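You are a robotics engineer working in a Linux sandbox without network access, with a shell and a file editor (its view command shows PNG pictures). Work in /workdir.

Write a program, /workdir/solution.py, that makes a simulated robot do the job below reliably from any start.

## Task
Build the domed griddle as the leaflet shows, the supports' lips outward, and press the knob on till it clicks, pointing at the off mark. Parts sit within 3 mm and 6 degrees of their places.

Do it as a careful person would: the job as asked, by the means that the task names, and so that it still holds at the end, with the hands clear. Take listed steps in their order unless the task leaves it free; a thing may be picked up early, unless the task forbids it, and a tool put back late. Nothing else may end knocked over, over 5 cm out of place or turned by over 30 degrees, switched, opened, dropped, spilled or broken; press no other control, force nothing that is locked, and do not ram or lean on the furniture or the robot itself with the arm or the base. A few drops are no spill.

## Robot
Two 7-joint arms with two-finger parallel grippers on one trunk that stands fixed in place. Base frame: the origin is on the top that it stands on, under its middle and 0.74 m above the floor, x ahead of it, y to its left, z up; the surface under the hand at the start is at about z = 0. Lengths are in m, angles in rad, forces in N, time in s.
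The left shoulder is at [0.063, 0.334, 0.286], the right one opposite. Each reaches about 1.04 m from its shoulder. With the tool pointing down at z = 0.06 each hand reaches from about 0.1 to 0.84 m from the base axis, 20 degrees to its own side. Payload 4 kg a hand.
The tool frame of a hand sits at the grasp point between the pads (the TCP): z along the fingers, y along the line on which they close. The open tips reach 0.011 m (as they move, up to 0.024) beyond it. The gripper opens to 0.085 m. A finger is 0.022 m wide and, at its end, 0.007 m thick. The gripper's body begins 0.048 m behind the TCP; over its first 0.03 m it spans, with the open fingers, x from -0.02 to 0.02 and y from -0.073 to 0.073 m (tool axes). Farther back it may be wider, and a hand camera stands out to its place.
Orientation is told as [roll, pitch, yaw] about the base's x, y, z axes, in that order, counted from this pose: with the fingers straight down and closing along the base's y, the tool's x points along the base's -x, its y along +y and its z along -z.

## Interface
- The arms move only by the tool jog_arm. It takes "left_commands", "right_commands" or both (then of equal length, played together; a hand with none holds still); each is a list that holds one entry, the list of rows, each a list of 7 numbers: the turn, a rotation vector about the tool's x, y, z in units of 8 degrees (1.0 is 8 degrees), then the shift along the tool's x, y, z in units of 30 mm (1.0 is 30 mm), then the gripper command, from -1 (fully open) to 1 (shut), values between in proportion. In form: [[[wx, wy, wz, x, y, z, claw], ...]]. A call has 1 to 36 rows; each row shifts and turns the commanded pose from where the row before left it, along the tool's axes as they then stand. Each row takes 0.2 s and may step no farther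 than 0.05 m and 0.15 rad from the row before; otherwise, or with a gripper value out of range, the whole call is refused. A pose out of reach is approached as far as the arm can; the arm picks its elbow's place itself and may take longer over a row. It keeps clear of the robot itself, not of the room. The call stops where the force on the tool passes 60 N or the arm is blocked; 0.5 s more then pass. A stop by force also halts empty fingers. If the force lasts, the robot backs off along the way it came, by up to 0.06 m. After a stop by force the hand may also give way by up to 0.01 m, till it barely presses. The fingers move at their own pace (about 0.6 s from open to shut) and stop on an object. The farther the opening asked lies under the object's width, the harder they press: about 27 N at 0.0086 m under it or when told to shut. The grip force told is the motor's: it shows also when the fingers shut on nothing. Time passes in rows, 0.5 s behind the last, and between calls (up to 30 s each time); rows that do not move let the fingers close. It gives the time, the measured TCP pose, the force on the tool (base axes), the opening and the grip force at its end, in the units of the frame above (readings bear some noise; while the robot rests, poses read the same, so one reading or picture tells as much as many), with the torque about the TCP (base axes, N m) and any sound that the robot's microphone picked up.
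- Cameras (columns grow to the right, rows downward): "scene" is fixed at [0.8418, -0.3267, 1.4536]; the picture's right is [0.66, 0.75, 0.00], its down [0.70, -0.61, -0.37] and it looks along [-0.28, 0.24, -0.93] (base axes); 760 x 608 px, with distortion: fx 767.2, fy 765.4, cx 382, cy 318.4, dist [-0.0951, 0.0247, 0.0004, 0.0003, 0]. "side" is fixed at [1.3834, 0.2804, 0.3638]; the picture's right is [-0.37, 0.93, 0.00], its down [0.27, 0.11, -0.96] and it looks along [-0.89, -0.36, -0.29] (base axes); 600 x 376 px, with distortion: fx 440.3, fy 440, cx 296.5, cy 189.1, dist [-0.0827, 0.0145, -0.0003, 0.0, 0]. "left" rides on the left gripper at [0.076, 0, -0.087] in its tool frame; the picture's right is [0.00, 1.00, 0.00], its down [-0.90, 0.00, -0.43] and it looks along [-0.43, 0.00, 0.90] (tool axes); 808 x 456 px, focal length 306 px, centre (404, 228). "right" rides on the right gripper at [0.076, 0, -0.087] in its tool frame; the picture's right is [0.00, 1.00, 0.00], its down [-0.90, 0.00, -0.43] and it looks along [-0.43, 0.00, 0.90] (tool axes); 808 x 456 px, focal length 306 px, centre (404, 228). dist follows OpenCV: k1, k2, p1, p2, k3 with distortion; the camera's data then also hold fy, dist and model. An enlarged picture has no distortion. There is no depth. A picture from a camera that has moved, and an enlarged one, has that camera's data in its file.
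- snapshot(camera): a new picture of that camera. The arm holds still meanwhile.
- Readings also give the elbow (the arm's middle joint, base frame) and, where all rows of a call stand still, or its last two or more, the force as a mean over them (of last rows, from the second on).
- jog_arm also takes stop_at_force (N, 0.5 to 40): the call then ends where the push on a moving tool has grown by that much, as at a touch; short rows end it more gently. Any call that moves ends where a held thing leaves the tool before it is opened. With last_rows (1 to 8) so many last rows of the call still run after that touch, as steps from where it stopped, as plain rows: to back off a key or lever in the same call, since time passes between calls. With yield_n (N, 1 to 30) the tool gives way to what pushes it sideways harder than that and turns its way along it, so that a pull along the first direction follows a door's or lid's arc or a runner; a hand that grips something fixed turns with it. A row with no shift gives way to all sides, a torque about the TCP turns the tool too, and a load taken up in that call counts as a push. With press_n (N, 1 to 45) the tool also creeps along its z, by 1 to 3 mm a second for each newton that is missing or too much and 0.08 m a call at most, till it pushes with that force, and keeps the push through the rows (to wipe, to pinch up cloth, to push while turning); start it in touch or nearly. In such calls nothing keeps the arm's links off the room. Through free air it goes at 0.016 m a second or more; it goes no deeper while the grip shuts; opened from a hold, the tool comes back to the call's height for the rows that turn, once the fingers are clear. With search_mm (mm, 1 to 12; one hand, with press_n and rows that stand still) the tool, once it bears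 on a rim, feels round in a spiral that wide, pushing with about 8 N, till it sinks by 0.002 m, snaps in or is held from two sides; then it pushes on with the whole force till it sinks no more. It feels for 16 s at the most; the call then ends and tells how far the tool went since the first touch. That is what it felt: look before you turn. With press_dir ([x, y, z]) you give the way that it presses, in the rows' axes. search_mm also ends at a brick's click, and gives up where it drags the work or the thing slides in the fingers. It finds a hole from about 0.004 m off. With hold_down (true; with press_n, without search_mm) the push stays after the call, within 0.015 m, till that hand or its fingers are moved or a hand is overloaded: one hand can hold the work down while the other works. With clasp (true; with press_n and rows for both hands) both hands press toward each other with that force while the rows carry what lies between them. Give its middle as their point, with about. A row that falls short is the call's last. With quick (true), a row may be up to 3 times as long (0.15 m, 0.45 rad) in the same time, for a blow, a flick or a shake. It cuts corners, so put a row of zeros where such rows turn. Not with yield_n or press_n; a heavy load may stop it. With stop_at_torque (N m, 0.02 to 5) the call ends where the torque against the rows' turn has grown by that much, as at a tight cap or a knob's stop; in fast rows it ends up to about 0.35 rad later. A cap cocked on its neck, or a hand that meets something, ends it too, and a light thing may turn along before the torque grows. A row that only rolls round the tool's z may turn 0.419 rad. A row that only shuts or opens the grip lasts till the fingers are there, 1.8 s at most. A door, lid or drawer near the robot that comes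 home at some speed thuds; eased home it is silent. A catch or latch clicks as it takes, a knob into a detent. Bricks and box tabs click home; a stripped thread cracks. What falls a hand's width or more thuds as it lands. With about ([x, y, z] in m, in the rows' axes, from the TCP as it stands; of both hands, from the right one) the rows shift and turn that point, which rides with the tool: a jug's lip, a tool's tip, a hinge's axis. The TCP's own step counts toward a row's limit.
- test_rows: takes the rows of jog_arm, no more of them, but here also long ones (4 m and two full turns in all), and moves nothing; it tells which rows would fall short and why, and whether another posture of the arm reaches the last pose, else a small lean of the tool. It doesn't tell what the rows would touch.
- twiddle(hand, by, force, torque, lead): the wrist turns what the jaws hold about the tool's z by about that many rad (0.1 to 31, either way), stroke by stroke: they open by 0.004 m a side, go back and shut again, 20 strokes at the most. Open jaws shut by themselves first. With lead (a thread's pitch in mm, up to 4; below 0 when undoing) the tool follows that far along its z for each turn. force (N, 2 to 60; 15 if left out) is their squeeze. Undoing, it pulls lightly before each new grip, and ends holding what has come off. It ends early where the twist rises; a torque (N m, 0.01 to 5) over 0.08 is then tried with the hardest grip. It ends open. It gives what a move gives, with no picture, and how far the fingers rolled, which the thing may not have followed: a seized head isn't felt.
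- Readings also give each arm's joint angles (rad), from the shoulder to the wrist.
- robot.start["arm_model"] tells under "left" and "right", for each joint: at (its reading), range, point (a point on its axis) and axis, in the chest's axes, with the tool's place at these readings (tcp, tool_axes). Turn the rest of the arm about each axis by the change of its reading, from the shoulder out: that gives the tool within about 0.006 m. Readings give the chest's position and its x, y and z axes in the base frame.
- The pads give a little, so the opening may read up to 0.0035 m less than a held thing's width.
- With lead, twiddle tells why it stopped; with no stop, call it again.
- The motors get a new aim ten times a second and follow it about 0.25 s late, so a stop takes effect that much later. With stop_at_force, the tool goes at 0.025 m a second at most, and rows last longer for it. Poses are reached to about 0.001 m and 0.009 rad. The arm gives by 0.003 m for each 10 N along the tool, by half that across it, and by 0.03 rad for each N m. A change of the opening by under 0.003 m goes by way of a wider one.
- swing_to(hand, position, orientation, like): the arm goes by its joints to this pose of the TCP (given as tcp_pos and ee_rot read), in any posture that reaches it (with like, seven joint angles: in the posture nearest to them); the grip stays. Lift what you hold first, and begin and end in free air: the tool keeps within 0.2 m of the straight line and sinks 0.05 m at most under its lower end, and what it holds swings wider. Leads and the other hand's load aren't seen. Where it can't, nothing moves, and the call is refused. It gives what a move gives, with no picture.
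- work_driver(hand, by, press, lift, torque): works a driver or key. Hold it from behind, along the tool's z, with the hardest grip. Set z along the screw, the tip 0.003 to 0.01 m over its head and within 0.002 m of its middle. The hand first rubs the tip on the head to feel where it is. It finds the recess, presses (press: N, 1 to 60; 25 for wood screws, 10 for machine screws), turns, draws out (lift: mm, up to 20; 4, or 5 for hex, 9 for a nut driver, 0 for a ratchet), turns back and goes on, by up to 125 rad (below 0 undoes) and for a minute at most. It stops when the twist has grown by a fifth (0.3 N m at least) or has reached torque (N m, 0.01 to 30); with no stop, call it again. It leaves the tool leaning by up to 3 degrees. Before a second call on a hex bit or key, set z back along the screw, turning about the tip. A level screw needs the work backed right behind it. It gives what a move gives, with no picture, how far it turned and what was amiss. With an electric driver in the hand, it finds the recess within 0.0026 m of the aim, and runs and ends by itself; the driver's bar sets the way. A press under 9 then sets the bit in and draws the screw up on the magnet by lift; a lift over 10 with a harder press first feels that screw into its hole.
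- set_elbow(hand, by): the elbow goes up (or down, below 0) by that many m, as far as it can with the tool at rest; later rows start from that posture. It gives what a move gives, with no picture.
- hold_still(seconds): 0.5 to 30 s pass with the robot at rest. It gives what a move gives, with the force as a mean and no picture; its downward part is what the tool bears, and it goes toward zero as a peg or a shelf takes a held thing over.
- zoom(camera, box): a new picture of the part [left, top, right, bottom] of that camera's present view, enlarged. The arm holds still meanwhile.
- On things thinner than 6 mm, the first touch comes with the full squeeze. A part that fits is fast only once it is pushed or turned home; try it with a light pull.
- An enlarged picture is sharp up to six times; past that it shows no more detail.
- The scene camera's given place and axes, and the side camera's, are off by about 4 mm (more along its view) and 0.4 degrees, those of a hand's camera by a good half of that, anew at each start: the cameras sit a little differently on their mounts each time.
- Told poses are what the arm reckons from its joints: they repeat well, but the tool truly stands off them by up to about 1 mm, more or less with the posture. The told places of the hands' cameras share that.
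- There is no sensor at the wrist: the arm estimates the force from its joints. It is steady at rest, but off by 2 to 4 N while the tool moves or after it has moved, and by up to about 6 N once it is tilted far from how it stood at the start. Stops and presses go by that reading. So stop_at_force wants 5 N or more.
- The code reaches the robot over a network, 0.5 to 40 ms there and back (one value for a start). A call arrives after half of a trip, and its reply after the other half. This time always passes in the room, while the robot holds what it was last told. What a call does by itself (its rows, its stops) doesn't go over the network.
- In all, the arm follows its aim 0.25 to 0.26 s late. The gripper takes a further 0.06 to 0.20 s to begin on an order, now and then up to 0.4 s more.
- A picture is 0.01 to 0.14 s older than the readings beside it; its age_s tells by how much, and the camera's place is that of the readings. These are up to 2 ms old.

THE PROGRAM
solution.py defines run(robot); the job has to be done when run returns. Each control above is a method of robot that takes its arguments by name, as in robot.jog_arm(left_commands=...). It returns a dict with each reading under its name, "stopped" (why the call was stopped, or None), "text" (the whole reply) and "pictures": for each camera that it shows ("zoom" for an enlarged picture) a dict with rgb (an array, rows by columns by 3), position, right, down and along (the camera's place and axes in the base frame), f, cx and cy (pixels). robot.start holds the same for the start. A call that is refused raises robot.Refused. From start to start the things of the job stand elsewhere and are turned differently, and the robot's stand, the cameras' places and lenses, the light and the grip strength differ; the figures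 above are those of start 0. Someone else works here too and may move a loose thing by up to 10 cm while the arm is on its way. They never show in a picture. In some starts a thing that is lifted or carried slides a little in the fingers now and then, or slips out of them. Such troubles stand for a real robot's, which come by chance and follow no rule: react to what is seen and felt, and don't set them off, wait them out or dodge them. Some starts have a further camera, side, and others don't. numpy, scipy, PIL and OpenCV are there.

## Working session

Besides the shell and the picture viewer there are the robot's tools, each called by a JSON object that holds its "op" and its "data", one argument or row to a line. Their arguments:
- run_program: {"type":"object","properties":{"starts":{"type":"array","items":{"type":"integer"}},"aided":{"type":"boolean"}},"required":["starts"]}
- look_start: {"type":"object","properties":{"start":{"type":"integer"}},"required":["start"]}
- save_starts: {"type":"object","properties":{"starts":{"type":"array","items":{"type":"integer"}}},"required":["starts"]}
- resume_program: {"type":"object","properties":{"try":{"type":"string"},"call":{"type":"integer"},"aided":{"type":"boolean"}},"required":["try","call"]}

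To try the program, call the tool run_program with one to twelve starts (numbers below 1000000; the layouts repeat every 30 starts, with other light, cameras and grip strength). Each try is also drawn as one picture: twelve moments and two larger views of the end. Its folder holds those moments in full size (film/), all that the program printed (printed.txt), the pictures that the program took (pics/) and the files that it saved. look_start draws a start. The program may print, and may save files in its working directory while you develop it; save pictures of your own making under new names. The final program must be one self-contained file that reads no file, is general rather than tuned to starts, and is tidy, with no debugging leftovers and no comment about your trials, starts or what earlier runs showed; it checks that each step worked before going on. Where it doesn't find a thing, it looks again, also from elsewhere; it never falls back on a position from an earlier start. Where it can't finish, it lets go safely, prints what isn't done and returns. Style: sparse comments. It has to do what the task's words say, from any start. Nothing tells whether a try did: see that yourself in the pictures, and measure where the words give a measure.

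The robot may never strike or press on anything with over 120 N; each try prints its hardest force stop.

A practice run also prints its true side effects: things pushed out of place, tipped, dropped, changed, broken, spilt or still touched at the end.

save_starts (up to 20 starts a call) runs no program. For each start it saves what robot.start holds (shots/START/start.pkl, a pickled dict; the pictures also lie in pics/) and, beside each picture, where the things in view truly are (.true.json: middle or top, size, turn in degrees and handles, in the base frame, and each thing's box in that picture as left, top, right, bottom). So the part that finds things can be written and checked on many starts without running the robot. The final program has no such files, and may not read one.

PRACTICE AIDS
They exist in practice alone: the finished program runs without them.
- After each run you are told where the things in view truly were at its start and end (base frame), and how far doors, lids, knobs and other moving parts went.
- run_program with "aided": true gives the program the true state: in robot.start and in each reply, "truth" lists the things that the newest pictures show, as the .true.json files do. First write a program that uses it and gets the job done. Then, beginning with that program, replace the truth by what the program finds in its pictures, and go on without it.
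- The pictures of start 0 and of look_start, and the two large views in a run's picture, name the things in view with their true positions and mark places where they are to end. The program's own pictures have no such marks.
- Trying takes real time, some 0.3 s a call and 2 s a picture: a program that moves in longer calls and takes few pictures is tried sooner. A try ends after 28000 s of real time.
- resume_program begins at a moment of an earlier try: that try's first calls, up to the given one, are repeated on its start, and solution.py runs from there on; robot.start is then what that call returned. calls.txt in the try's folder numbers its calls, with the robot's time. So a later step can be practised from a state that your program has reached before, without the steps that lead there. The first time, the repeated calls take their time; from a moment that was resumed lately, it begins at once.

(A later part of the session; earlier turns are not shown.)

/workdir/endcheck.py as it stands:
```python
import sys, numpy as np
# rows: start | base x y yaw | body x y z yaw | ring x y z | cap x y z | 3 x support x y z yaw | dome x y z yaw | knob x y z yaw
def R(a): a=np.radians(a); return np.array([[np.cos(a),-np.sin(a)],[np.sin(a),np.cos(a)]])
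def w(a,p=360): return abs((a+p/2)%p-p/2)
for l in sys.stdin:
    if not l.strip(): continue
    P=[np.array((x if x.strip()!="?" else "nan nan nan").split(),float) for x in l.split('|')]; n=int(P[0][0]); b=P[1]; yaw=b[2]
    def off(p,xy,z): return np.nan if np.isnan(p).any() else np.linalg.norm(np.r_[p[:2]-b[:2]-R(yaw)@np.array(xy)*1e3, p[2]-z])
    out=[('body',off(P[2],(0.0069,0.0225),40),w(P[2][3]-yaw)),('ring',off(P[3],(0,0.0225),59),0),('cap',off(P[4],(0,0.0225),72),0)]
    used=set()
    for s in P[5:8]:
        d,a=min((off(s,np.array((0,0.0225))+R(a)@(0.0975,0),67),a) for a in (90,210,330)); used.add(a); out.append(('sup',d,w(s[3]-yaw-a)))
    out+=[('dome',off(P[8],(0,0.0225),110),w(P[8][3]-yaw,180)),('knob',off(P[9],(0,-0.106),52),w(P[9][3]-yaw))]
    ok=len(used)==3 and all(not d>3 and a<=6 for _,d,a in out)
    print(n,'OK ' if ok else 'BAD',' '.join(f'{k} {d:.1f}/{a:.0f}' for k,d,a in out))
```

View /tmp/m.png

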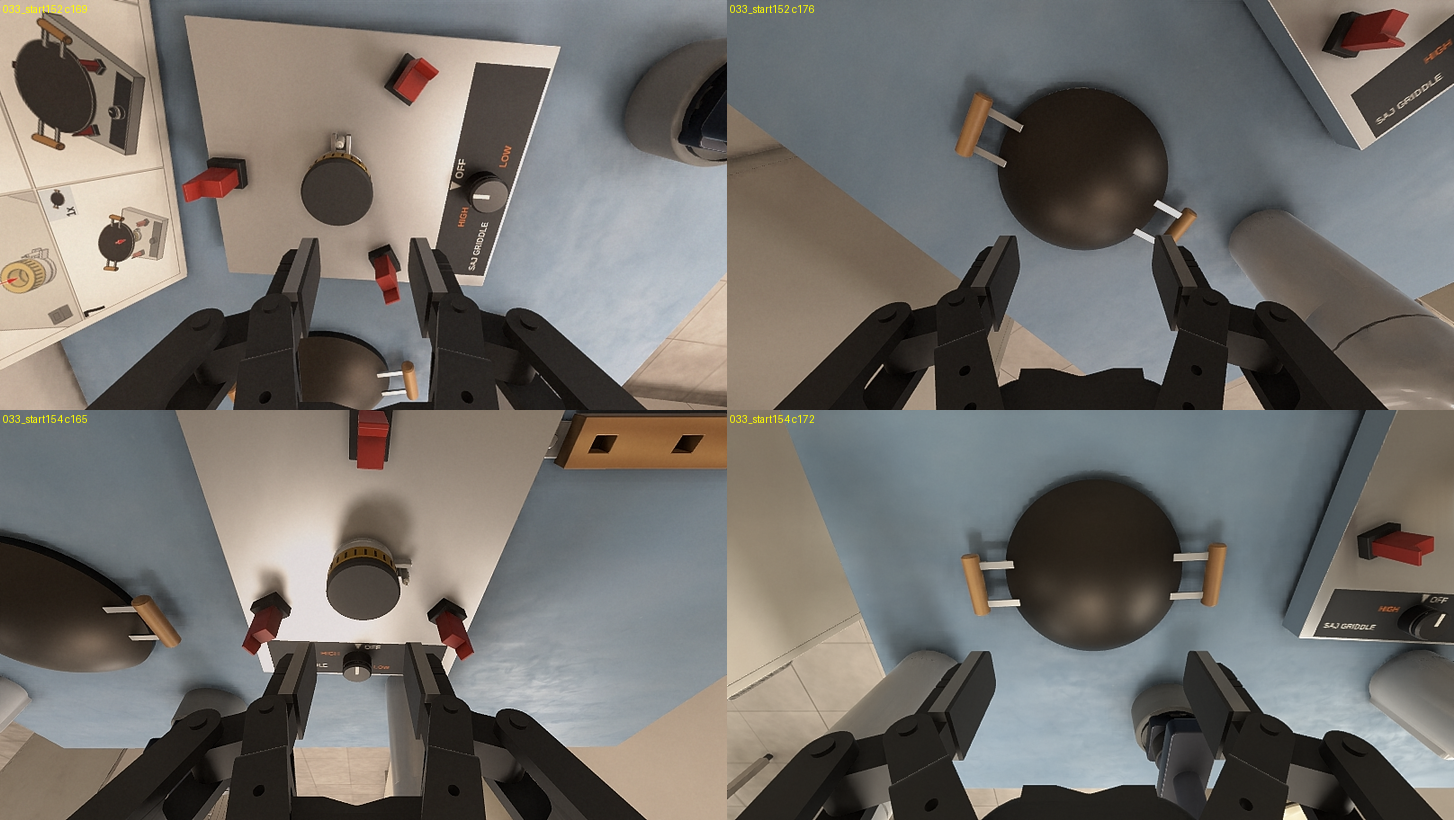

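{"op": "run_program", "data": {
  "starts": [162,163,164,165,166,167,168,169,170,171,172,173],
  "aided": false
}}

```text
start 162: the program ran to its end; ended at 461 s after 291 calls; force stops 0; side effects: none; picture: runs/034_start162/film.png
truly, at the start (base frame, m): griddle base middle [0.485, -0.014, 0.034], turned 29.0 degrees; burner body middle [0.232, 0.039, 0.016], turned -30.0 degrees; flame ring middle [0.147, -0.061, 0.011], turned -117.0 degrees; burner cap middle [0.248, -0.314, 0.009], turned 104.0 degrees; dome support middle [0.328, -0.242, 0.026], turned -128.0 degrees; dome support middle [0.22, -0.185, 0.031], turned 0.0 degrees; dome support middle [0.108, -0.249, 0.026], turned -105.0 degrees; griddle dome middle [0.862, -0.022, 0.028], turned 178.0 degrees; control knob middle [0.265, -0.085, 0.011], turned -68.0 degrees; leaflet middle [0.575, -0.35, 0.133], turned -176.0 degrees
truly, at the end (base frame, m): griddle base middle [0.485, -0.014, 0.034], turned 29.0 degrees; burner body middle [0.481, 0.009, 0.04], turned 29.0 degrees; flame ring middle [0.474, 0.005, 0.059], turned -117.0 degrees; burner cap middle [0.474, 0.005, 0.072], turned 164.0 degrees; dome support middle [0.425, -0.078, 0.067], turned -121.0 degrees; dome support middle [0.571, 0.004, 0.067], turned 0.0 degrees; dome support middle [0.427, 0.091, 0.067], turned 119.0 degrees; griddle dome middle [0.474, 0.006, 0.11], turned -151.0 degrees; control knob middle [0.537, -0.106, 0.052], turned 29.0 degrees; leaflet middle [0.575, -0.35, 0.133], turned -176.0 degrees
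Trouble: the ring slipped out of the fingers
Trouble: the support slipped out of the fingers
Trouble: a hand met something
The griddle is built.

start 163: the program ran to its end; ended at 928 s after 451 calls; force stops 0; side effects: none; picture: runs/034_start163/film.png
truly, at the start (base frame, m): griddle base middle [0.573, -0.019, 0.034], turned -162.0 degrees; burner body middle [0.303, 0.015, 0.016], turned 100.0 degrees; flame ring middle [0.117, 0.119, 0.011], turned 54.0 degrees; burner cap middle [-0.003, -0.16, 0.009], turned -158.0 degrees; dome support middle [0.295, -0.115, 0.026], turned -103.0 degrees; dome support middle [0.264, -0.057, 0.026], turned 30.0 degrees; dome support middle [0.211, -0.304, 0.026], turned 174.0 degrees; griddle dome middle [0.883, -0.09, 0.028], turned 93.0 degrees; control knob middle [0.149, -0.064, 0.011], turned 95.0 degrees; leaflet middle [0.519, -0.323, 0.133], turned -175.0 degrees
truly, at the end (base frame, m): griddle base middle [0.573, -0.019, 0.034], turned -162.0 degrees; burner body middle [0.574, -0.042, 0.04], turned -163.0 degrees; flame ring middle [0.58, -0.04, 0.059], turned 12.0 degrees; burner cap middle [0.581, -0.04, 0.072], turned -81.0 degrees; dome support middle [0.609, -0.133, 0.067], turned -72.0 degrees; dome support middle [0.646, 0.032, 0.067], turned 48.0 degrees; dome support middle [0.485, -0.019, 0.067], turned 167.0 degrees; griddle dome middle [0.941, -0.082, 0.028], turned 92.0 degrees; control knob middle [0.541, 0.082, 0.052], turned -162.0 degrees; leaflet middle [0.519, -0.323, 0.133], turned -175.0 degrees
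Trouble: the dome has moved
Trouble: the dome is out of reach
Trouble: the dome is out of reach
Trouble: the dome is out of reach
Trouble: the dome is out of reach
Trouble: the dome is out of reach
Trouble: the dome is out of reach
Trouble: the dome is out of reach
Trouble: the dome is out of reach
Trouble: the dome is out of reach
Trouble: the dome is out of reach
Trouble: the dome is out of reach
Trouble: the dome is out of reach
Trouble: the dome is out of reach
Trouble: the dome is out of reach
Trouble: the dome is out of reach
Trouble: the dome is out of reach
Trouble: the dome is out of reach
Trouble: the dome is out of reach
Trouble: the dome is out of reach
Trouble: the dome is out of reach
Trouble: the dome is out of reach
Trouble: the dome is out of reach
Trouble: the dome is out of reach
Trouble: the dome is out of reach
Trouble: the dome is out of reach
Trouble: the dome is out of reach
Trouble: the dome is out of reach
Trouble: the dome is out of reach
Trouble: the dome is out of reach
Not done: dome

start 164: the program ran to its end; ended at 391 s after 231 calls; force stops 0; side effects: none; picture: runs/034_start164/film.png
truly, at the start (base frame, m): griddle base middle [0.468, 0.012, 0.034], turned -17.0 degrees; burner body middle [0.218, -0.011, 0.016], turned 15.0 degrees; flame ring middle [0.221, 0.112, 0.011], turned -179.0 degrees; burner cap middle [0.187, -0.099, 0.009], turned 100.0 degrees; dome support middle [0.354, -0.211, 0.026], turned -141.0 degrees; dome support middle [0.315, -0.343, 0.026], turned 118.0 degrees; dome support middle [0.242, -0.272, 0.026], turned -164.0 degrees; griddle dome middle [0.801, 0.046, 0.028], turned 166.0 degrees; control knob middle [0.263, -0.121, 0.011], turned 143.0 degrees; leaflet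 middle [0.561, -0.351, 0.133], turned 178.0 degrees
truly, at the end (base frame, m): griddle base middle [0.468, 0.012, 0.034], turned -17.0 degrees; burner body middle [0.481, 0.031, 0.04], turned -17.0 degrees; flame ring middle [0.475, 0.034, 0.059], turned 162.0 degrees; burner cap middle [0.475, 0.034, 0.072], turned 113.0 degrees; dome support middle [0.38, 0.012, 0.067], turned -167.0 degrees; dome support middle [0.503, 0.127, 0.067], turned 73.0 degrees; dome support middle [0.54, -0.038, 0.067], turned -47.0 degrees; griddle dome middle [0.474, 0.034, 0.11], turned 163.0 degrees; control knob middle [0.437, -0.089, 0.052], turned -17.0 degrees; leaflet middle [0.561, -0.351, 0.133], turned 178.0 degrees
The griddle is built.

start 165: the program ran to its end; ended at 500 s after 280 calls; force stops 0; side effects: none; picture: runs/034_start165/film.png
truly, at the start (base frame, m): griddle base middle [0.367, 0.216, 0.034], turned -84.0 degrees; burner body middle [0.241, 0.024, 0.016], turned -29.0 degrees; flame ring middle [0.655, -0.134, 0.011], turned -77.0 degrees; burner cap middle [0.36, -0.008, 0.009], turned -100.0 degrees; dome support middle [0.552, -0.028, 0.026], turned -19.0 degrees; dome support middle [0.426, 0.035, 0.026], turned -166.0 degrees; dome support middle [0.406, -0.215, 0.026], turned -23.0 degrees; griddle dome middle [0.331, 0.504, 0.028], turned 0.0 degrees; control knob middle [0.401, -0.151, 0.011], turned 101.0 degrees; leaflet middle [0.664, 0.249, 0.133], turned -88.0 degrees
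truly, at the end (base frame, m): griddle base middle [0.367, 0.216, 0.034], turned -84.0 degrees; burner body middle [0.39, 0.212, 0.04], turned -85.0 degrees; flame ring middle [0.389, 0.219, 0.059], turned 98.0 degrees; burner cap middle [0.39, 0.219, 0.072], turned -49.0 degrees; dome support middle [0.486, 0.229, 0.067], turned 6.0 degrees; dome support middle [0.35, 0.13, 0.067], turned -115.0 degrees; dome support middle [0.333, 0.297, 0.067], turned 125.0 degrees; griddle dome middle [0.388, 0.218, 0.11], turned 95.0 degrees; control knob middle [0.262, 0.206, 0.052], turned -85.0 degrees; leaflet middle [0.664, 0.249, 0.133], turned -88.0 degrees
Trouble: the ring slipped out of the fingers
Trouble: the support slipped out of the fingers
The griddle is built.

start 166: the program ran to its end; ended at 394 s after 232 calls; force stops 0; side effects: none; picture: runs/034_start166/film.png
truly, at the start (base frame, m): griddle base middle [0.505, -0.06, 0.034], turned 23.0 degrees; burner body middle [0.167, 0.02, 0.016], turned 90.0 degrees; flame ring middle [0.015, -0.131, 0.011], turned -14.0 degrees; burner cap middle [0.28, 0.065, 0.009], turned -115.0 degrees; dome support middle [0.307, -0.136, 0.026], turned 1.0 degrees; dome support middle [0.288, -0.077, 0.026], turned -34.0 degrees; dome support middle [0.231, -0.268, 0.026], turned 138.0 degrees; griddle dome middle [0.814, -0.062, 0.028], turned 93.0 degrees; control knob middle [0.208, -0.061, 0.011], turned 161.0 degrees; leaflet middle [0.494, -0.359, 0.133], turned 180.0 degrees
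truly, at the end (base frame, m): griddle base middle [0.505, -0.06, 0.034], turned 23.0 degrees; burner body middle [0.502, -0.037, 0.04], turned 23.0 degrees; flame ring middle [0.496, -0.04, 0.059], turned 31.0 degrees; burner cap middle [0.496, -0.039, 0.072], turned -164.0 degrees; dome support middle [0.593, -0.051, 0.067], turned -7.0 degrees; dome support middle [0.437, -0.117, 0.067], turned -128.0 degrees; dome support middle [0.459, 0.05, 0.067], turned 113.0 degrees; griddle dome middle [0.495, -0.04, 0.11], turned 22.0 degrees; control knob middle [0.546, -0.158, 0.052], turned 24.0 degrees; leaflet middle [0.494, -0.359, 0.133], turned 180.0 degrees
Trouble: the body is out of reach
Trouble: the cap slipped out of the fingers
The griddle is built.

start 167: the program ran to its end; ended at 364 s after 231 calls; force stops 0; side effects: none; picture: runs/034_start167/film.png
truly, at the start (base frame, m): griddle base middle [0.438, 0.095, 0.034], turned 15.0 degrees; burner body middle [0.206, 0.084, 0.016], turned 16.0 degrees; flame ring middle [0.118, 0.025, 0.011], turned 81.0 degrees; burner cap middle [0.078, -0.147, 0.009], turned 37.0 degrees; dome support middle [0.261, -0.112, 0.026], turned -45.0 degrees; dome support middle [0.22, -0.185, 0.031], turned 0.0 degrees; dome support middle [0.228, -0.233, 0.026], turned 72.0 degrees; griddle dome middle [0.887, -0.102, 0.028], turned -75.0 degrees; control knob middle [0.197, -0.006, 0.011], turned -103.0 degrees; leaflet middle [0.494, -0.361, 0.133], turned 178.0 degrees
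truly, at the end (base frame, m): griddle base middle [0.438, 0.095, 0.034], turned 15.0 degrees; burner body middle [0.438, 0.119, 0.04], turned 15.0 degrees; flame ring middle [0.432, 0.117, 0.059], turned 51.0 degrees; burner cap middle [0.432, 0.116, 0.072], turned 112.0 degrees; dome support middle [0.363, 0.049, 0.067], turned -135.0 degrees; dome support middle [0.525, 0.091, 0.067], turned -15.0 degrees; dome support middle [0.407, 0.211, 0.067], turned 105.0 degrees; griddle dome middle [0.432, 0.117, 0.11], turned -165.0 degrees; control knob middle [0.465, -0.007, 0.052], turned 15.0 degrees
The griddle is built.

start 168: the program ran to its end; ended at 400 s after 239 calls; force stops 0; side effects: none; picture: runs/034_start168/film.png
truly, at the start (base frame, m): griddle base middle [0.336, 0.145, 0.034], turned -133.0 degrees; burner body middle [0.153, 0.078, 0.016], turned -132.0 degrees; flame ring middle [0.239, -0.202, 0.011], turned -31.0 degrees; burner cap middle [0.077, -0.153, 0.009], turned -137.0 degrees; dome support middle [0.191, -0.005, 0.026], turned 55.0 degrees; dome support middle [0.125, -0.009, 0.026], turned -163.0 degrees; dome support middle [0.19, -0.281, 0.026], turned 82.0 degrees; griddle dome middle [0.587, 0.371, 0.028], turned 60.0 degrees; control knob middle [0.059, 0.095, 0.011], turned 157.0 degrees; leaflet middle [0.552, -0.024, 0.133], turned -137.0 degrees
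truly, at the end (base frame, m): griddle base middle [0.336, 0.145, 0.034], turned -133.0 degrees; burner body middle [0.348, 0.124, 0.04], turned -132.0 degrees; flame ring middle [0.353, 0.129, 0.059], turned -59.0 degrees; burner cap middle [0.353, 0.129, 0.072], turned -89.0 degrees; dome support middle [0.425, 0.064, 0.067], turned -42.0 degrees; dome support middle [0.26, 0.1, 0.067], turned -162.0 degrees; dome support middle [0.374, 0.224, 0.067], turned 77.0 degrees; griddle dome middle [0.353, 0.129, 0.11], turned 47.0 degrees; control knob middle [0.259, 0.216, 0.052], turned -133.0 degrees; leaflet middle [0.552, -0.024, 0.133], turned -137.0 degrees
Trouble: the hand met something
Trouble: the ring isn't where it was
The griddle is built.

start 169: the program ran to its end; ended at 371 s after 219 calls; force stops 0; side effects: none; picture: runs/034_start169/film.png
truly, at the start (base frame, m): griddle base middle [0.41, 0.213, 0.034], turned -92.0 degrees; burner body middle [0.16, 0.092, 0.016], turned 3.0 degrees; flame ring middle [0.293, -0.176, 0.011], turned -50.0 degrees; burner cap middle [0.327, 0.0, 0.009], turned 135.0 degrees; dome support middle [0.42, -0.042, 0.026], turned 117.0 degrees; dome support middle [0.411, -0.08, 0.011], turned -164.0 degrees; dome support middle [0.374, -0.198, 0.026], turned -134.0 degrees; griddle dome middle [0.385, 0.493, 0.028], turned -159.0 degrees; control knob middle [0.375, -0.138, 0.011], turned -82.0 degrees; leaflet middle [0.664, 0.2, 0.133], turned -90.0 degrees
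truly, at the end (base frame, m): griddle base middle [0.41, 0.213, 0.034], turned -92.0 degrees; burner body middle [0.432, 0.205, 0.04], turned -92.0 degrees; flame ring middle [0.433, 0.212, 0.059], turned -36.0 degrees; burner cap middle [0.433, 0.212, 0.072], turned 164.0 degrees; dome support middle [0.53, 0.208, 0.067], turned -2.0 degrees; dome support middle [0.387, 0.298, 0.067], turned 118.0 degrees; dome support middle [0.381, 0.13, 0.067], turned -123.0 degrees; griddle dome middle [0.433, 0.212, 0.11], turned -92.0 degrees; control knob middle [0.305, 0.217, 0.052], turned -92.0 degrees; leaflet middle [0.664, 0.2, 0.133], turned -90.0 degrees
Trouble: the knob isn't gripped
Trouble: the knob isn't where it was
The griddle is built.

start 170: the program ran to its end; ended at 331 s after 208 calls; force stops 0; side effects: none; picture: runs/034_start170/film.png
truly, at the start (base frame, m): griddle base middle [0.323, 0.147, 0.034], turned -144.0 degrees; burner body middle [0.025, 0.114, 0.016], turned -156.0 degrees; flame ring middle [0.084, -0.118, 0.011], turned -10.0 degrees; burner cap middle [0.264, -0.256, 0.009], turned 131.0 degrees; dome support middle [0.325, -0.088, 0.026], turned 112.0 degrees; dome support middle [0.278, -0.128, 0.026], turned 141.0 degrees; dome support middle [0.196, -0.207, 0.026], turned -15.0 degrees; griddle dome middle [0.414, 0.43, 0.028], turned 131.0 degrees; control knob middle [0.106, 0.051, 0.011], turned 167.0 degrees; leaflet middle [0.537, -0.062, 0.133], turned -135.0 degrees
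truly, at the end (base frame, m): griddle base middle [0.323, 0.147, 0.034], turned -144.0 degrees; burner body middle [0.331, 0.124, 0.04], turned -144.0 degrees; flame ring middle [0.337, 0.128, 0.059], turned -1.0 degrees; burner cap middle [0.336, 0.128, 0.072], turned 107.0 degrees; dome support middle [0.376, 0.217, 0.067], turned 66.0 degrees; dome support middle [0.24, 0.118, 0.067], turned -174.0 degrees; dome support middle [0.394, 0.05, 0.067], turned -54.0 degrees; griddle dome middle [0.337, 0.128, 0.11], turned -144.0 degrees; control knob middle [0.261, 0.232, 0.052], turned -144.0 degrees; leaflet middle [0.537, -0.062, 0.133], turned -135.0 degrees
The griddle is built.

start 171: the program ran to its end; ended at 423 s after 245 calls; force stops 0; side effects: none; picture: runs/034_start171/film.png
truly, at the start (base frame, m): griddle base middle [0.544, 0.011, 0.034], turned -94.0 degrees; burner body middle [0.317, 0.071, 0.016], turned -138.0 degrees; flame ring middle [0.2, 0.047, 0.011], turned 53.0 degrees; burner cap middle [0.056, -0.104, 0.009], turned 135.0 degrees; dome support middle [0.261, -0.289, 0.026], turned 25.0 degrees; dome support middle [0.22, -0.185, 0.031], turned 0.0 degrees; dome support middle [0.187, -0.293, 0.026], turned -48.0 degrees; griddle dome middle [0.863, 0.029, 0.028], turned 64.0 degrees; control knob middle [0.223, -0.068, 0.011], turned 25.0 degrees; leaflet middle [0.599, -0.286, 0.133], turned -176.0 degrees
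truly, at the end (base frame, m): griddle base middle [0.544, 0.011, 0.034], turned -94.0 degrees; burner body middle [0.566, 0.003, 0.04], turned -94.0 degrees; flame ring middle [0.567, 0.01, 0.059], turned 50.0 degrees; burner cap middle [0.566, 0.009, 0.072], turned 146.0 degrees; dome support middle [0.511, -0.071, 0.067], turned -124.0 degrees; dome support middle [0.524, 0.098, 0.067], turned 116.0 degrees; dome support middle [0.663, 0.003, 0.067], turned -4.0 degrees; griddle dome middle [0.567, 0.011, 0.11], turned 86.0 degrees; control knob middle [0.438, 0.019, 0.052], turned -94.0 degrees; leaflet middle [0.599, -0.286, 0.133], turned -176.0 degrees
Trouble: the knob isn't gripped
Trouble: the knob isn't where it was
The griddle is built.

start 172: the program ran to its end; ended at 520 s after 301 calls; force stops 0; side effects: none; picture: runs/034_start172/film.png
truly, at the start (base frame, m): griddle base middle [0.353, 0.18, 0.034], turned -78.0 degrees; burner body middle [0.184, -0.049, 0.016], turned -37.0 degrees; flame ring middle [0.251, -0.177, 0.011], turned -158.0 degrees; burner cap middle [0.348, -0.14, 0.009], turned -59.0 degrees; dome support middle [0.457, -0.042, 0.026], turned 58.0 degrees; dome support middle [0.57, -0.076, 0.026], turned 1.0 degrees; dome support middle [0.524, -0.192, 0.026], turned 30.0 degrees; griddle dome middle [0.3, 0.561, 0.028], turned 34.0 degrees; control knob middle [0.407, -0.026, 0.011], turned 152.0 degrees; leaflet middle [0.659, 0.208, 0.133], turned -94.0 degrees
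truly, at the end (base frame, m): griddle base middle [0.353, 0.18, 0.034], turned -78.0 degrees; burner body middle [0.376, 0.178, 0.04], turned -78.0 degrees; flame ring middle [0.375, 0.184, 0.059], turned -107.0 degrees; burner cap middle [0.375, 0.184, 0.072], turned 14.0 degrees; dome support middle [0.47, 0.205, 0.067], turned 12.0 degrees; dome support middle [0.345, 0.092, 0.067], turned -109.0 degrees; dome support middle [0.31, 0.257, 0.067], turned 131.0 degrees; griddle dome middle [0.375, 0.185, 0.11], turned 102.0 degrees; control knob middle [0.25, 0.159, 0.052], turned -78.0 degrees; leaflet middle [0.659, 0.209, 0.133], turned -94.0 degrees
Trouble: the support slipped out of the fingers
Trouble: the support slipped out of the fingers
The griddle is built.

start 173: the program ran to its end; ended at 844 s after 415 calls; force stops 0; side effects: none; picture: runs/034_start173/film.png
truly, at the start (base frame, m): griddle base middle [0.315, 0.127, 0.034], turned -127.0 degrees; burner body middle [0.022, 0.119, 0.016], turned -146.0 degrees; flame ring middle [0.071, -0.221, 0.011], turned -132.0 degrees; burner cap middle [0.047, -0.096, 0.009], turned -47.0 degrees; dome support middle [0.305, -0.188, 0.026], turned -163.0 degrees; dome support middle [0.119, -0.151, 0.026], turned 109.0 degrees; dome support middle [0.168, -0.117, 0.026], turned 175.0 degrees; griddle dome middle [0.526, 0.41, 0.028], turned 80.0 degrees; control knob middle [0.077, 0.046, 0.011], turned 45.0 degrees; leaflet middle [0.553, -0.039, 0.133], turned -136.0 degrees
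truly, at the end (base frame, m): griddle base middle [0.315, 0.127, 0.034], turned -127.0 degrees; burner body middle [0.329, 0.108, 0.04], turned -127.0 degrees; flame ring middle [0.332, 0.114, 0.059], turned -120.0 degrees; burner cap middle [0.333, 0.113, 0.072], turned -54.0 degrees; dome support middle [0.411, 0.055, 0.067], turned -37.0 degrees; dome support middle [0.345, 0.21, 0.067], turned 83.0 degrees; dome support middle [0.244, 0.075, 0.067], turned -156.0 degrees; griddle dome middle [0.333, 0.114, 0.11], turned 53.0 degrees; control knob middle [0.231, 0.19, 0.052], turned -127.0 degrees; leaflet middle [0.553, -0.039, 0.133], turned -136.0 degrees
Trouble: the ring slipped out of the fingers
Trouble: the left arm has no free way
Trouble: the ring can't be put there with this grip
Trouble: the ring can't be put there with this grip
Trouble: the ring slipped out of the fingers
Trouble: the ring slipped out of the fingers
Trouble: the ring isn't where it was
The griddle is built.
```

```bash
cd /workdir && cat > /tmp/rows034.txt <<'EOF'
162|485 -14 29|481 9 40 29|474 5 59|474 5 72|425 -78 67 -121|571 4 67 0|427 91 67 119|474 6 110 -151|537 -106 52 29
163|573 -19 -162|574 -42 40 -163|580 -40 59|581 -40 72|609 -133 67 -72|646 32 67 48|485 -19 67 167|941 -82 28 92|541 82 52 -162
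164|468 12 -17|481 31 40 -17|475 34 59|475 34 72|380 12 67 -167|503 127 67 73|540 -38 67 -47|474 34 110 163|437 -89 52 -17
165|367 216 -84|390 212 40 -85|389 219 59|390 219 72|486 229 67 6|350 130 67 -115|333 297 67 125|388 218 110 95|262 206 52 -85
166|505 -60 23|502 -37 40 23|496 -40 59|496 -39 72|593 -51 67 -7|437 -117 67 -128|459 50 67 113|495 -40 110 22|546 -158 52 24
167|438 95 15|438 119 40 15|432 117 59|432 116 72|363 49 67 -135|525 91 67 -15|407 211 67 105|432 117 110 -165|465 -7 52 15
168|336 145 -133|348 124 40 -132|353 129 59|353 129 72|425 64 67 -42|260 100 67 -162|374 224 67 77|353 129 110 47|259 216 52 -133
169|410 213 -92|432 205 40 -92|433 212 59|433 212 72|530 208 67 -2|387 298 67 118|381 130 67 -123|433 212 110 -92|305 217 52 -92
170|323 147 -144|331 124 40 -144|337 128 59|336 128 72|376 217 67 66|240 118 67 -174|394 50 67 -54|337 128 110 -144|261 232 52 -144
171|544 11 -94|566 3 40 -94|567 10 59|566 9 72|511 -71 67 -124|524 98 67 116|663 3 67 -4|567 11 110 86|438 19 52 -94
172|353 180 -78|376 178 40 -78|375 184 59|375 184 72|470 205 67 12|345 92 67 -109|310 257 67 131|375 185 110 102|250 159 52 -78
173|315 127 -127|329 108 40 -127|332 114 59|333 113 72|411 55 67 -37|345 210 67 83|244 75 67 -156|333 114 110 53|231 190 52 -127
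EOF
python3 endcheck.py < /tmp/rows034.txt; wc -l src/*.py; grep -n "^def \|^class \|    def " src/*.py | cut -c1-140
```

```text
162 OK  body 0.9/0 ring 0.7/0 cap 0.7/0 sup 1.1/0 sup 0.6/1 sup 0.2/0 dome 0.3/0 knob 0.9/0
163 BAD body 0.8/1 ring 0.4/0 cap 1.1/0 sup 1.1/0 sup 0.8/0 sup 1.2/1 dome 372.6/74 knob 0.8/0
164 OK  body 0.5/0 ring 0.6/0 cap 0.6/0 sup 0.6/0 sup 0.3/0 sup 1.1/0 dome 0.8/0 knob 0.4/0
165 OK  body 0.5/1 ring 0.7/0 cap 0.9/0 sup 0.6/0 sup 0.8/1 sup 1.0/1 dome 1.4/1 knob 1.2/1
166 OK  body 0.7/0 ring 0.7/0 cap 0.4/0 sup 0.2/0 sup 0.6/1 sup 1.0/0 dome 1.4/1 knob 0.6/1
167 OK  body 1.0/0 ring 0.3/0 cap 0.8/0 sup 1.2/0 sup 1.4/0 sup 0.1/0 dome 0.3/0 knob 0.6/0
168 OK  body 0.7/1 ring 0.9/0 cap 0.9/0 sup 1.5/1 sup 1.4/1 sup 0.8/0 dome 0.9/0 knob 1.4/0
169 OK  body 0.4/0 ring 0.6/0 cap 0.6/0 sup 0.8/0 sup 0.4/0 sup 0.5/1 dome 0.6/0 knob 1.0/0
170 OK  body 0.8/0 ring 1.1/0 cap 0.8/0 sup 0.9/0 sup 1.0/0 sup 0.5/0 dome 1.1/0 knob 0.8/0
171 OK  body 0.5/0 ring 0.8/0 cap 0.6/0 sup 1.0/0 sup 1.0/0 sup 0.8/0 dome 1.7/0 knob 0.7/0
172 OK  body 0.4/0 ring 0.7/0 cap 0.7/0 sup 0.4/0 sup 0.1/1 sup 0.3/1 dome 0.3/0 knob 1.2/0
173 OK  body 0.2/0 ring 1.1/0 cap 0.5/0 sup 0.3/0 sup 0.3/0 sup 0.9/1 dome 0.5/0 knob 1.0/0
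   122 src/a_head.py
    61 src/b_shapes.py
   116 src/c_models.py
   165 src/d_view.py
   272 src/e_find.py
   107 src/f_arm.py
   200 src/g_room.py
   151 src/h_grips.py
    92 src/i_dome.py
   149 src/j_rig.py
    65 src/k_worker.py
   299 src/l_finder.py
   367 src/m_job.py
  2166 total
src/a_head.py:19:class Trouble(Exception):
src/a_head.py:23:class Refusal(Trouble):
src/a_head.py:27:class Slip(Trouble):
src/a_head.py:30:    def __init__(self, message, place):
src/a_head.py:35:class Plan(SimpleNamespace):
src/a_head.py:38:    def dearer(self, cost, **more):
src/a_head.py:45:def turn(vector):
src/a_head.py:49:def turn_vector(matrix):
src/a_head.py:53:def frame(at=(0, 0, 0), axes=None, yaw=0.0):
src/a_head.py:60:def inv(T):
src/a_head.py:64:def apply(T, points):
src/a_head.py:68:def apply_each(poses, points):
src/a_head.py:72:def shifted(T, by):
src/a_head.py:78:def raised(T, by):
src/a_head.py:82:def yaw_of(T):
src/a_head.py:86:def wrap(angle, period=2 * PI):
src/a_head.py:90:def unit(v):
src/a_head.py:94:def apart(A, B):
src/a_head.py:99:def between(A, B, share):
src/a_head.py:104:def line(A, B, stride=0.04, twist=0.13):
src/a_head.py:111:def circle(radius, z, count=32):
src/a_head.py:116:def corners(xs, ys, zs):
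src/b_shapes.py:4:class Shape:
src/b_shapes.py:7:    def __init__(self, solids, marks=(), spacing=0.001):
src/b_shapes.py:33:    def distance(self, points):
src/b_shapes.py:36:    def hides(self, eye, points, slack=0.0002):
src/b_shapes.py:45:    def edges(self, eye):
src/b_shapes.py:53:def disc(radius, low, high, bevel=0.0, count=36):
src/b_shapes.py:58:def rectangle(xs, ys, z):
src/c_models.py:12:def base_shape():
src/c_models.py:25:def dome_shape():
src/c_models.py:35:def leaflet_shape():
src/c_models.py:87:def tip_of(gap):
src/c_models.py:92:def hand_balls(gap):
src/c_models.py:107:def hand_outline(gap):
src/d_view.py:4:class View:
src/d_view.py:7:    def __init__(self, picture, fix=None, tool=None):
src/d_view.py:20:    def eye(self):
src/d_view.py:23:    def bend(self, r2):
src/d_view.py:27:    def pixels(self, local):
src/d_view.py:31:    def project(self, points):
src/d_view.py:34:    def on_level(self, pixels, z):
src/d_view.py:41:    def holds(self, pixels, border=2):
src/d_view.py:44:    def scale(self, point):
src/d_view.py:48:    def draw(self, image, solids, value, shrink=1, corner=0):
src/d_view.py:57:    def unblocked(self, points):
src/d_view.py:64:    def smooth(self, sigma):
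src/d_view.py:71:def sample(image, pixels):
src/d_view.py:78:def edge_samples(shape, T, view):
src/d_view.py:88:def nearest_edges(view, pixels, normals, reach):
src/d_view.py:105:def nudge(x):
src/d_view.py:109:def fit_edges(shapes, views, poses, spread, reaches):
src/d_view.py:130:        def misses(y):
src/d_view.py:151:def fit_pose(shape, T, views, spread, reaches=COARSE):
src/d_view.py:159:def fit_round(shape, T, views, spread, step):
src/e_find.py:14:def tints(rgb):
src/e_find.py:19:def table_tint(view):
src/e_find.py:28:def sort_colours(view, table):
src/e_find.py:37:def votes(views, colour, points):
src/e_find.py:47:def patch(xs, ys, z, counts=(5, 5)):
src/e_find.py:51:def border(half, z, count=8):
src/e_find.py:55:def round_probes(colour, inner, outer, z):
src/e_find.py:85:def scan(kind, views, centre, half, cell, allowed=None, count=1):
src/e_find.py:117:def leaning_dome(views, near, random):
src/e_find.py:156:class Sighting(SimpleNamespace):
src/e_find.py:159:    def __bool__(self):
src/e_find.py:163:def rests(kind, at, roll, step):
src/e_find.py:171:class Matcher:
src/e_find.py:174:    def __init__(self, kind, view, at, within):
src/e_find.py:189:    def slide(self, T, within):
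src/e_find.py:213:def pointer_light(view, T):
src/e_find.py:222:def pointer_turn(view, T):
src/e_find.py:232:def fork_turn(view, T):
src/e_find.py:244:def identify(kind, views, poses, within, spread=RESTING, intrusion=lambda T: 0):
src/e_find.py:252:    def score(T):
src/e_find.py:256:    def spin_score(T):
src/f_arm.py:4:def spin(axis, angles):
src/f_arm.py:15:class Arm:
src/f_arm.py:21:    def __init__(self, model, chest):
src/f_arm.py:35:    def chain(self, q):
src/f_arm.py:48:    def tool(self, q):
src/f_arm.py:51:    def slack(self, q):
src/f_arm.py:54:    def solve(self, q, T, rounds=5):
src/f_arm.py:66:    def postures(self, T, swivels=(0, 0.35, -0.35, 0.75, -0.75, 1.15, -1.15)):
src/f_arm.py:94:    def strain(self, q):
src/f_arm.py:101:    def balls(self, places):
src/g_room.py:8:class Thing:
src/g_room.py:9:    def __init__(self, kind, pose):
src/g_room.py:15:    def middle(self):
src/g_room.py:19:    def top(self):
src/g_room.py:23:    def berth(self):
src/g_room.py:26:    def distance(self, points):
src/g_room.py:30:def spacing(one, other):
src/g_room.py:37:def other(hand):
src/g_room.py:41:class Room:
src/g_room.py:44:    def __init__(self, rig):
src/g_room.py:50:    def all(self, kind):
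src/g_room.py:53:    def loose(self, *kinds):
src/g_room.py:56:    def free_seats(self, kind):
src/g_room.py:59:    def one(self, kind):
src/g_room.py:62:    def set_walls(self):
src/g_room.py:70:    def inland(self, points):
src/g_room.py:74:    def leeway(self, centres, radii, skip=()):
src/g_room.py:86:    def hand_leeway(self, tools, gap, skip=(), margin=0.0):
src/g_room.py:90:    def link_leeway(self, hand, q, margin=0.0):
src/g_room.py:98:    def balls(self, hand, q=None, gap=None):
src/g_room.py:109:    def arms_apart(self, hand, q):
src/g_room.py:113:    def travel_leeway(self, hand, q):
src/g_room.py:125:    def route(self, hand, goal):
src/g_room.py:130:        def free(a, b):
src/g_room.py:138:        def length(a, b):
src/g_room.py:141:        def extended(tree, q):
src/g_room.py:166:    def parking(self, hand, way, stay):
src/g_room.py:180:    def lookouts(self, hand, point, distance):
src/h_grips.py:17:def pinches(kind, tight):
src/h_grips.py:28:def grips(thing, goal, tight=False):
src/h_grips.py:53:def backed_off(tools, height):
src/h_grips.py:60:def approaches(room, hand, tools, gap, height, skip, least=1.0):
src/h_grips.py:80:def beneath(room, thing):
src/h_grips.py:85:def turns_of(kind, place):
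src/h_grips.py:91:def picks(room, thing, pose, options, hands, least=1.0):
src/h_grips.py:102:def plan_move(room, thing, goals, hands=HANDS, least=1.0):
src/h_grips.py:116:def open_spots(room, thing):
src/h_grips.py:131:def resting_places(room, thing, roll):
src/h_grips.py:141:def plan_aside(room, thing, hands=HANDS):
src/i_dome.py:6:def handle_grips(side):
src/i_dome.py:19:def follow(room, hand, dome, side, path):
src/i_dome.py:38:def plan_carry(room, dome, start, goals):
src/i_dome.py:63:def plan_drag(room, dome, goals):
src/i_dome.py:67:    def stretch(T):
src/j_rig.py:4:class Rig:
src/j_rig.py:7:    def __init__(self, robot):
src/j_rig.py:15:    def tool(self, hand):
src/j_rig.py:19:    def joints(self, hand):
src/j_rig.py:22:    def gap(self, hand):
src/j_rig.py:25:    def loads(self):
src/j_rig.py:28:    def call(self, control, **arguments):
src/j_rig.py:41:    def commands(self, paths):
src/j_rig.py:49:    def reaches(self, paths):
src/j_rig.py:52:    def jog(self, paths, **options):
src/j_rig.py:65:    def move_together(self, ways, stride=0.04, rest=0, **options):
src/j_rig.py:74:    def move(self, hand, *poses, **options):
src/j_rig.py:77:    def press(self, hand, force, **options):
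src/j_rig.py:80:    def settle(self, hand, T):
src/j_rig.py:90:    def fingers(self, gaps):
src/j_rig.py:96:    def swing(self, hand, goal):
src/j_rig.py:113:    def view(self, camera, picture, wide=True):
src/j_rig.py:135:    def snapshot(self, camera):
src/j_rig.py:138:    def zoom(self, hand, points, margin):
src/k_worker.py:4:class Mover:
src/k_worker.py:7:    def __init__(self, robot):
src/k_worker.py:11:    def travel(self, hand, goal):
src/k_worker.py:30:    def park(self, hand, way, stay):
src/k_worker.py:38:    def reach(self, hand, goal, *later):
src/k_worker.py:48:    def go(self, hand, goal, *later):
src/k_worker.py:52:    def visit(self, point, distance, hands=HANDS, unlike=()):
src/l_finder.py:8:def fills(thing, place):
src/l_finder.py:16:def distance_between(one, another):
src/l_finder.py:20:class Finder(Mover):
src/l_finder.py:23:    def __init__(self, robot):
src/l_finder.py:27:    def behind(self, views, thing):
src/l_finder.py:37:    def missing(self, kind):
src/l_finder.py:40:    def candidates(self, kind, views, count):
src/l_finder.py:45:        def allowed(points, _):
src/l_finder.py:59:    def spot(self, views):
src/l_finder.py:69:    def survey(self):
src/l_finder.py:76:    def plan_search(self, focus):
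src/l_finder.py:84:    def forget(self, thing):
src/l_finder.py:92:    def in_sight(self, view, points):
src/l_finder.py:96:    def comb(self, kind, hand, view, places):
src/l_finder.py:109:    def look_further(self, kind, overview):
src/l_finder.py:124:    def search(self, kind):
src/l_finder.py:138:    def move_base(self, T):
src/l_finder.py:145:    def calibrate(self, hand):
src/l_finder.py:153:        def poses(x):
src/l_finder.py:164:    def measure_base(self, views, reaches=COARSE):
src/l_finder.py:174:    def measure_dome(self, views):
src/l_finder.py:187:    def measure_over_base(self, dome, views):
src/l_finder.py:193:        def both(x):
src/l_finder.py:196:        def poses(x):
src/l_finder.py:206:    def examine(self, thing, views, within, spread=RESTING):
src/l_finder.py:224:        def intrusion(T):
src/l_finder.py:239:    def look_round(self, thing, view):
src/l_finder.py:255:    def study(self, thing, hands=HANDS):
src/l_finder.py:276:    def sits(self, thing, hand):
src/l_finder.py:287:    def check(self, thing):
src/m_job.py:7:class Job(Finder):
src/m_job.py:10:    def places(self, kind):
src/m_job.py:14:    def plan_part(self, thing, hands=HANDS):
src/m_job.py:20:    def plan_detour(self, thing, hands=HANDS):
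src/m_job.py:23:    def choose(self, kind):
src/m_job.py:48:    def take(self, plan, replan):
src/m_job.py:83:    def in_hand(self, hand, view):
src/m_job.py:94:        def fit(guess, trust):
src/m_job.py:95:            def grip(x):
src/m_job.py:115:    def bring(self, hand, goals):
src/m_job.py:125:    def withdraw(self, hands):
src/m_job.py:129:    def release(self):
src/m_job.py:138:    def ease_down(self):
src/m_job.py:146:    def set_down(self, hand, goals):
src/m_job.py:151:    def insert(self, hand):
src/m_job.py:187:    def lower(self, hand, tool, misses):
src/m_job.py:194:        def home():
src/m_job.py:206:    def fit_part(self, kind):
src/m_job.py:216:    def inspect(self):
src/m_job.py:225:    def take_dome(self, plan):
src/m_job.py:252:    def carry(self, *poses, stride=0.02, rest=0, **options):
src/m_job.py:257:        def paths(*steps):
src/m_job.py:267:    def seat_dome(self, place):
src/m_job.py:285:    def dome_sits(self, views):
src/m_job.py:291:    def fit_dome(self):
src/m_job.py:313:    def recover(self):
src/m_job.py:331:    def attempt(self, step, *arguments):
src/m_job.py:342:    def advance(self, kind):
src/m_job.py:352:    def undone(self):
src/m_job.py:355:    def build(self):
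src/m_job.py:366:def run(robot):
```

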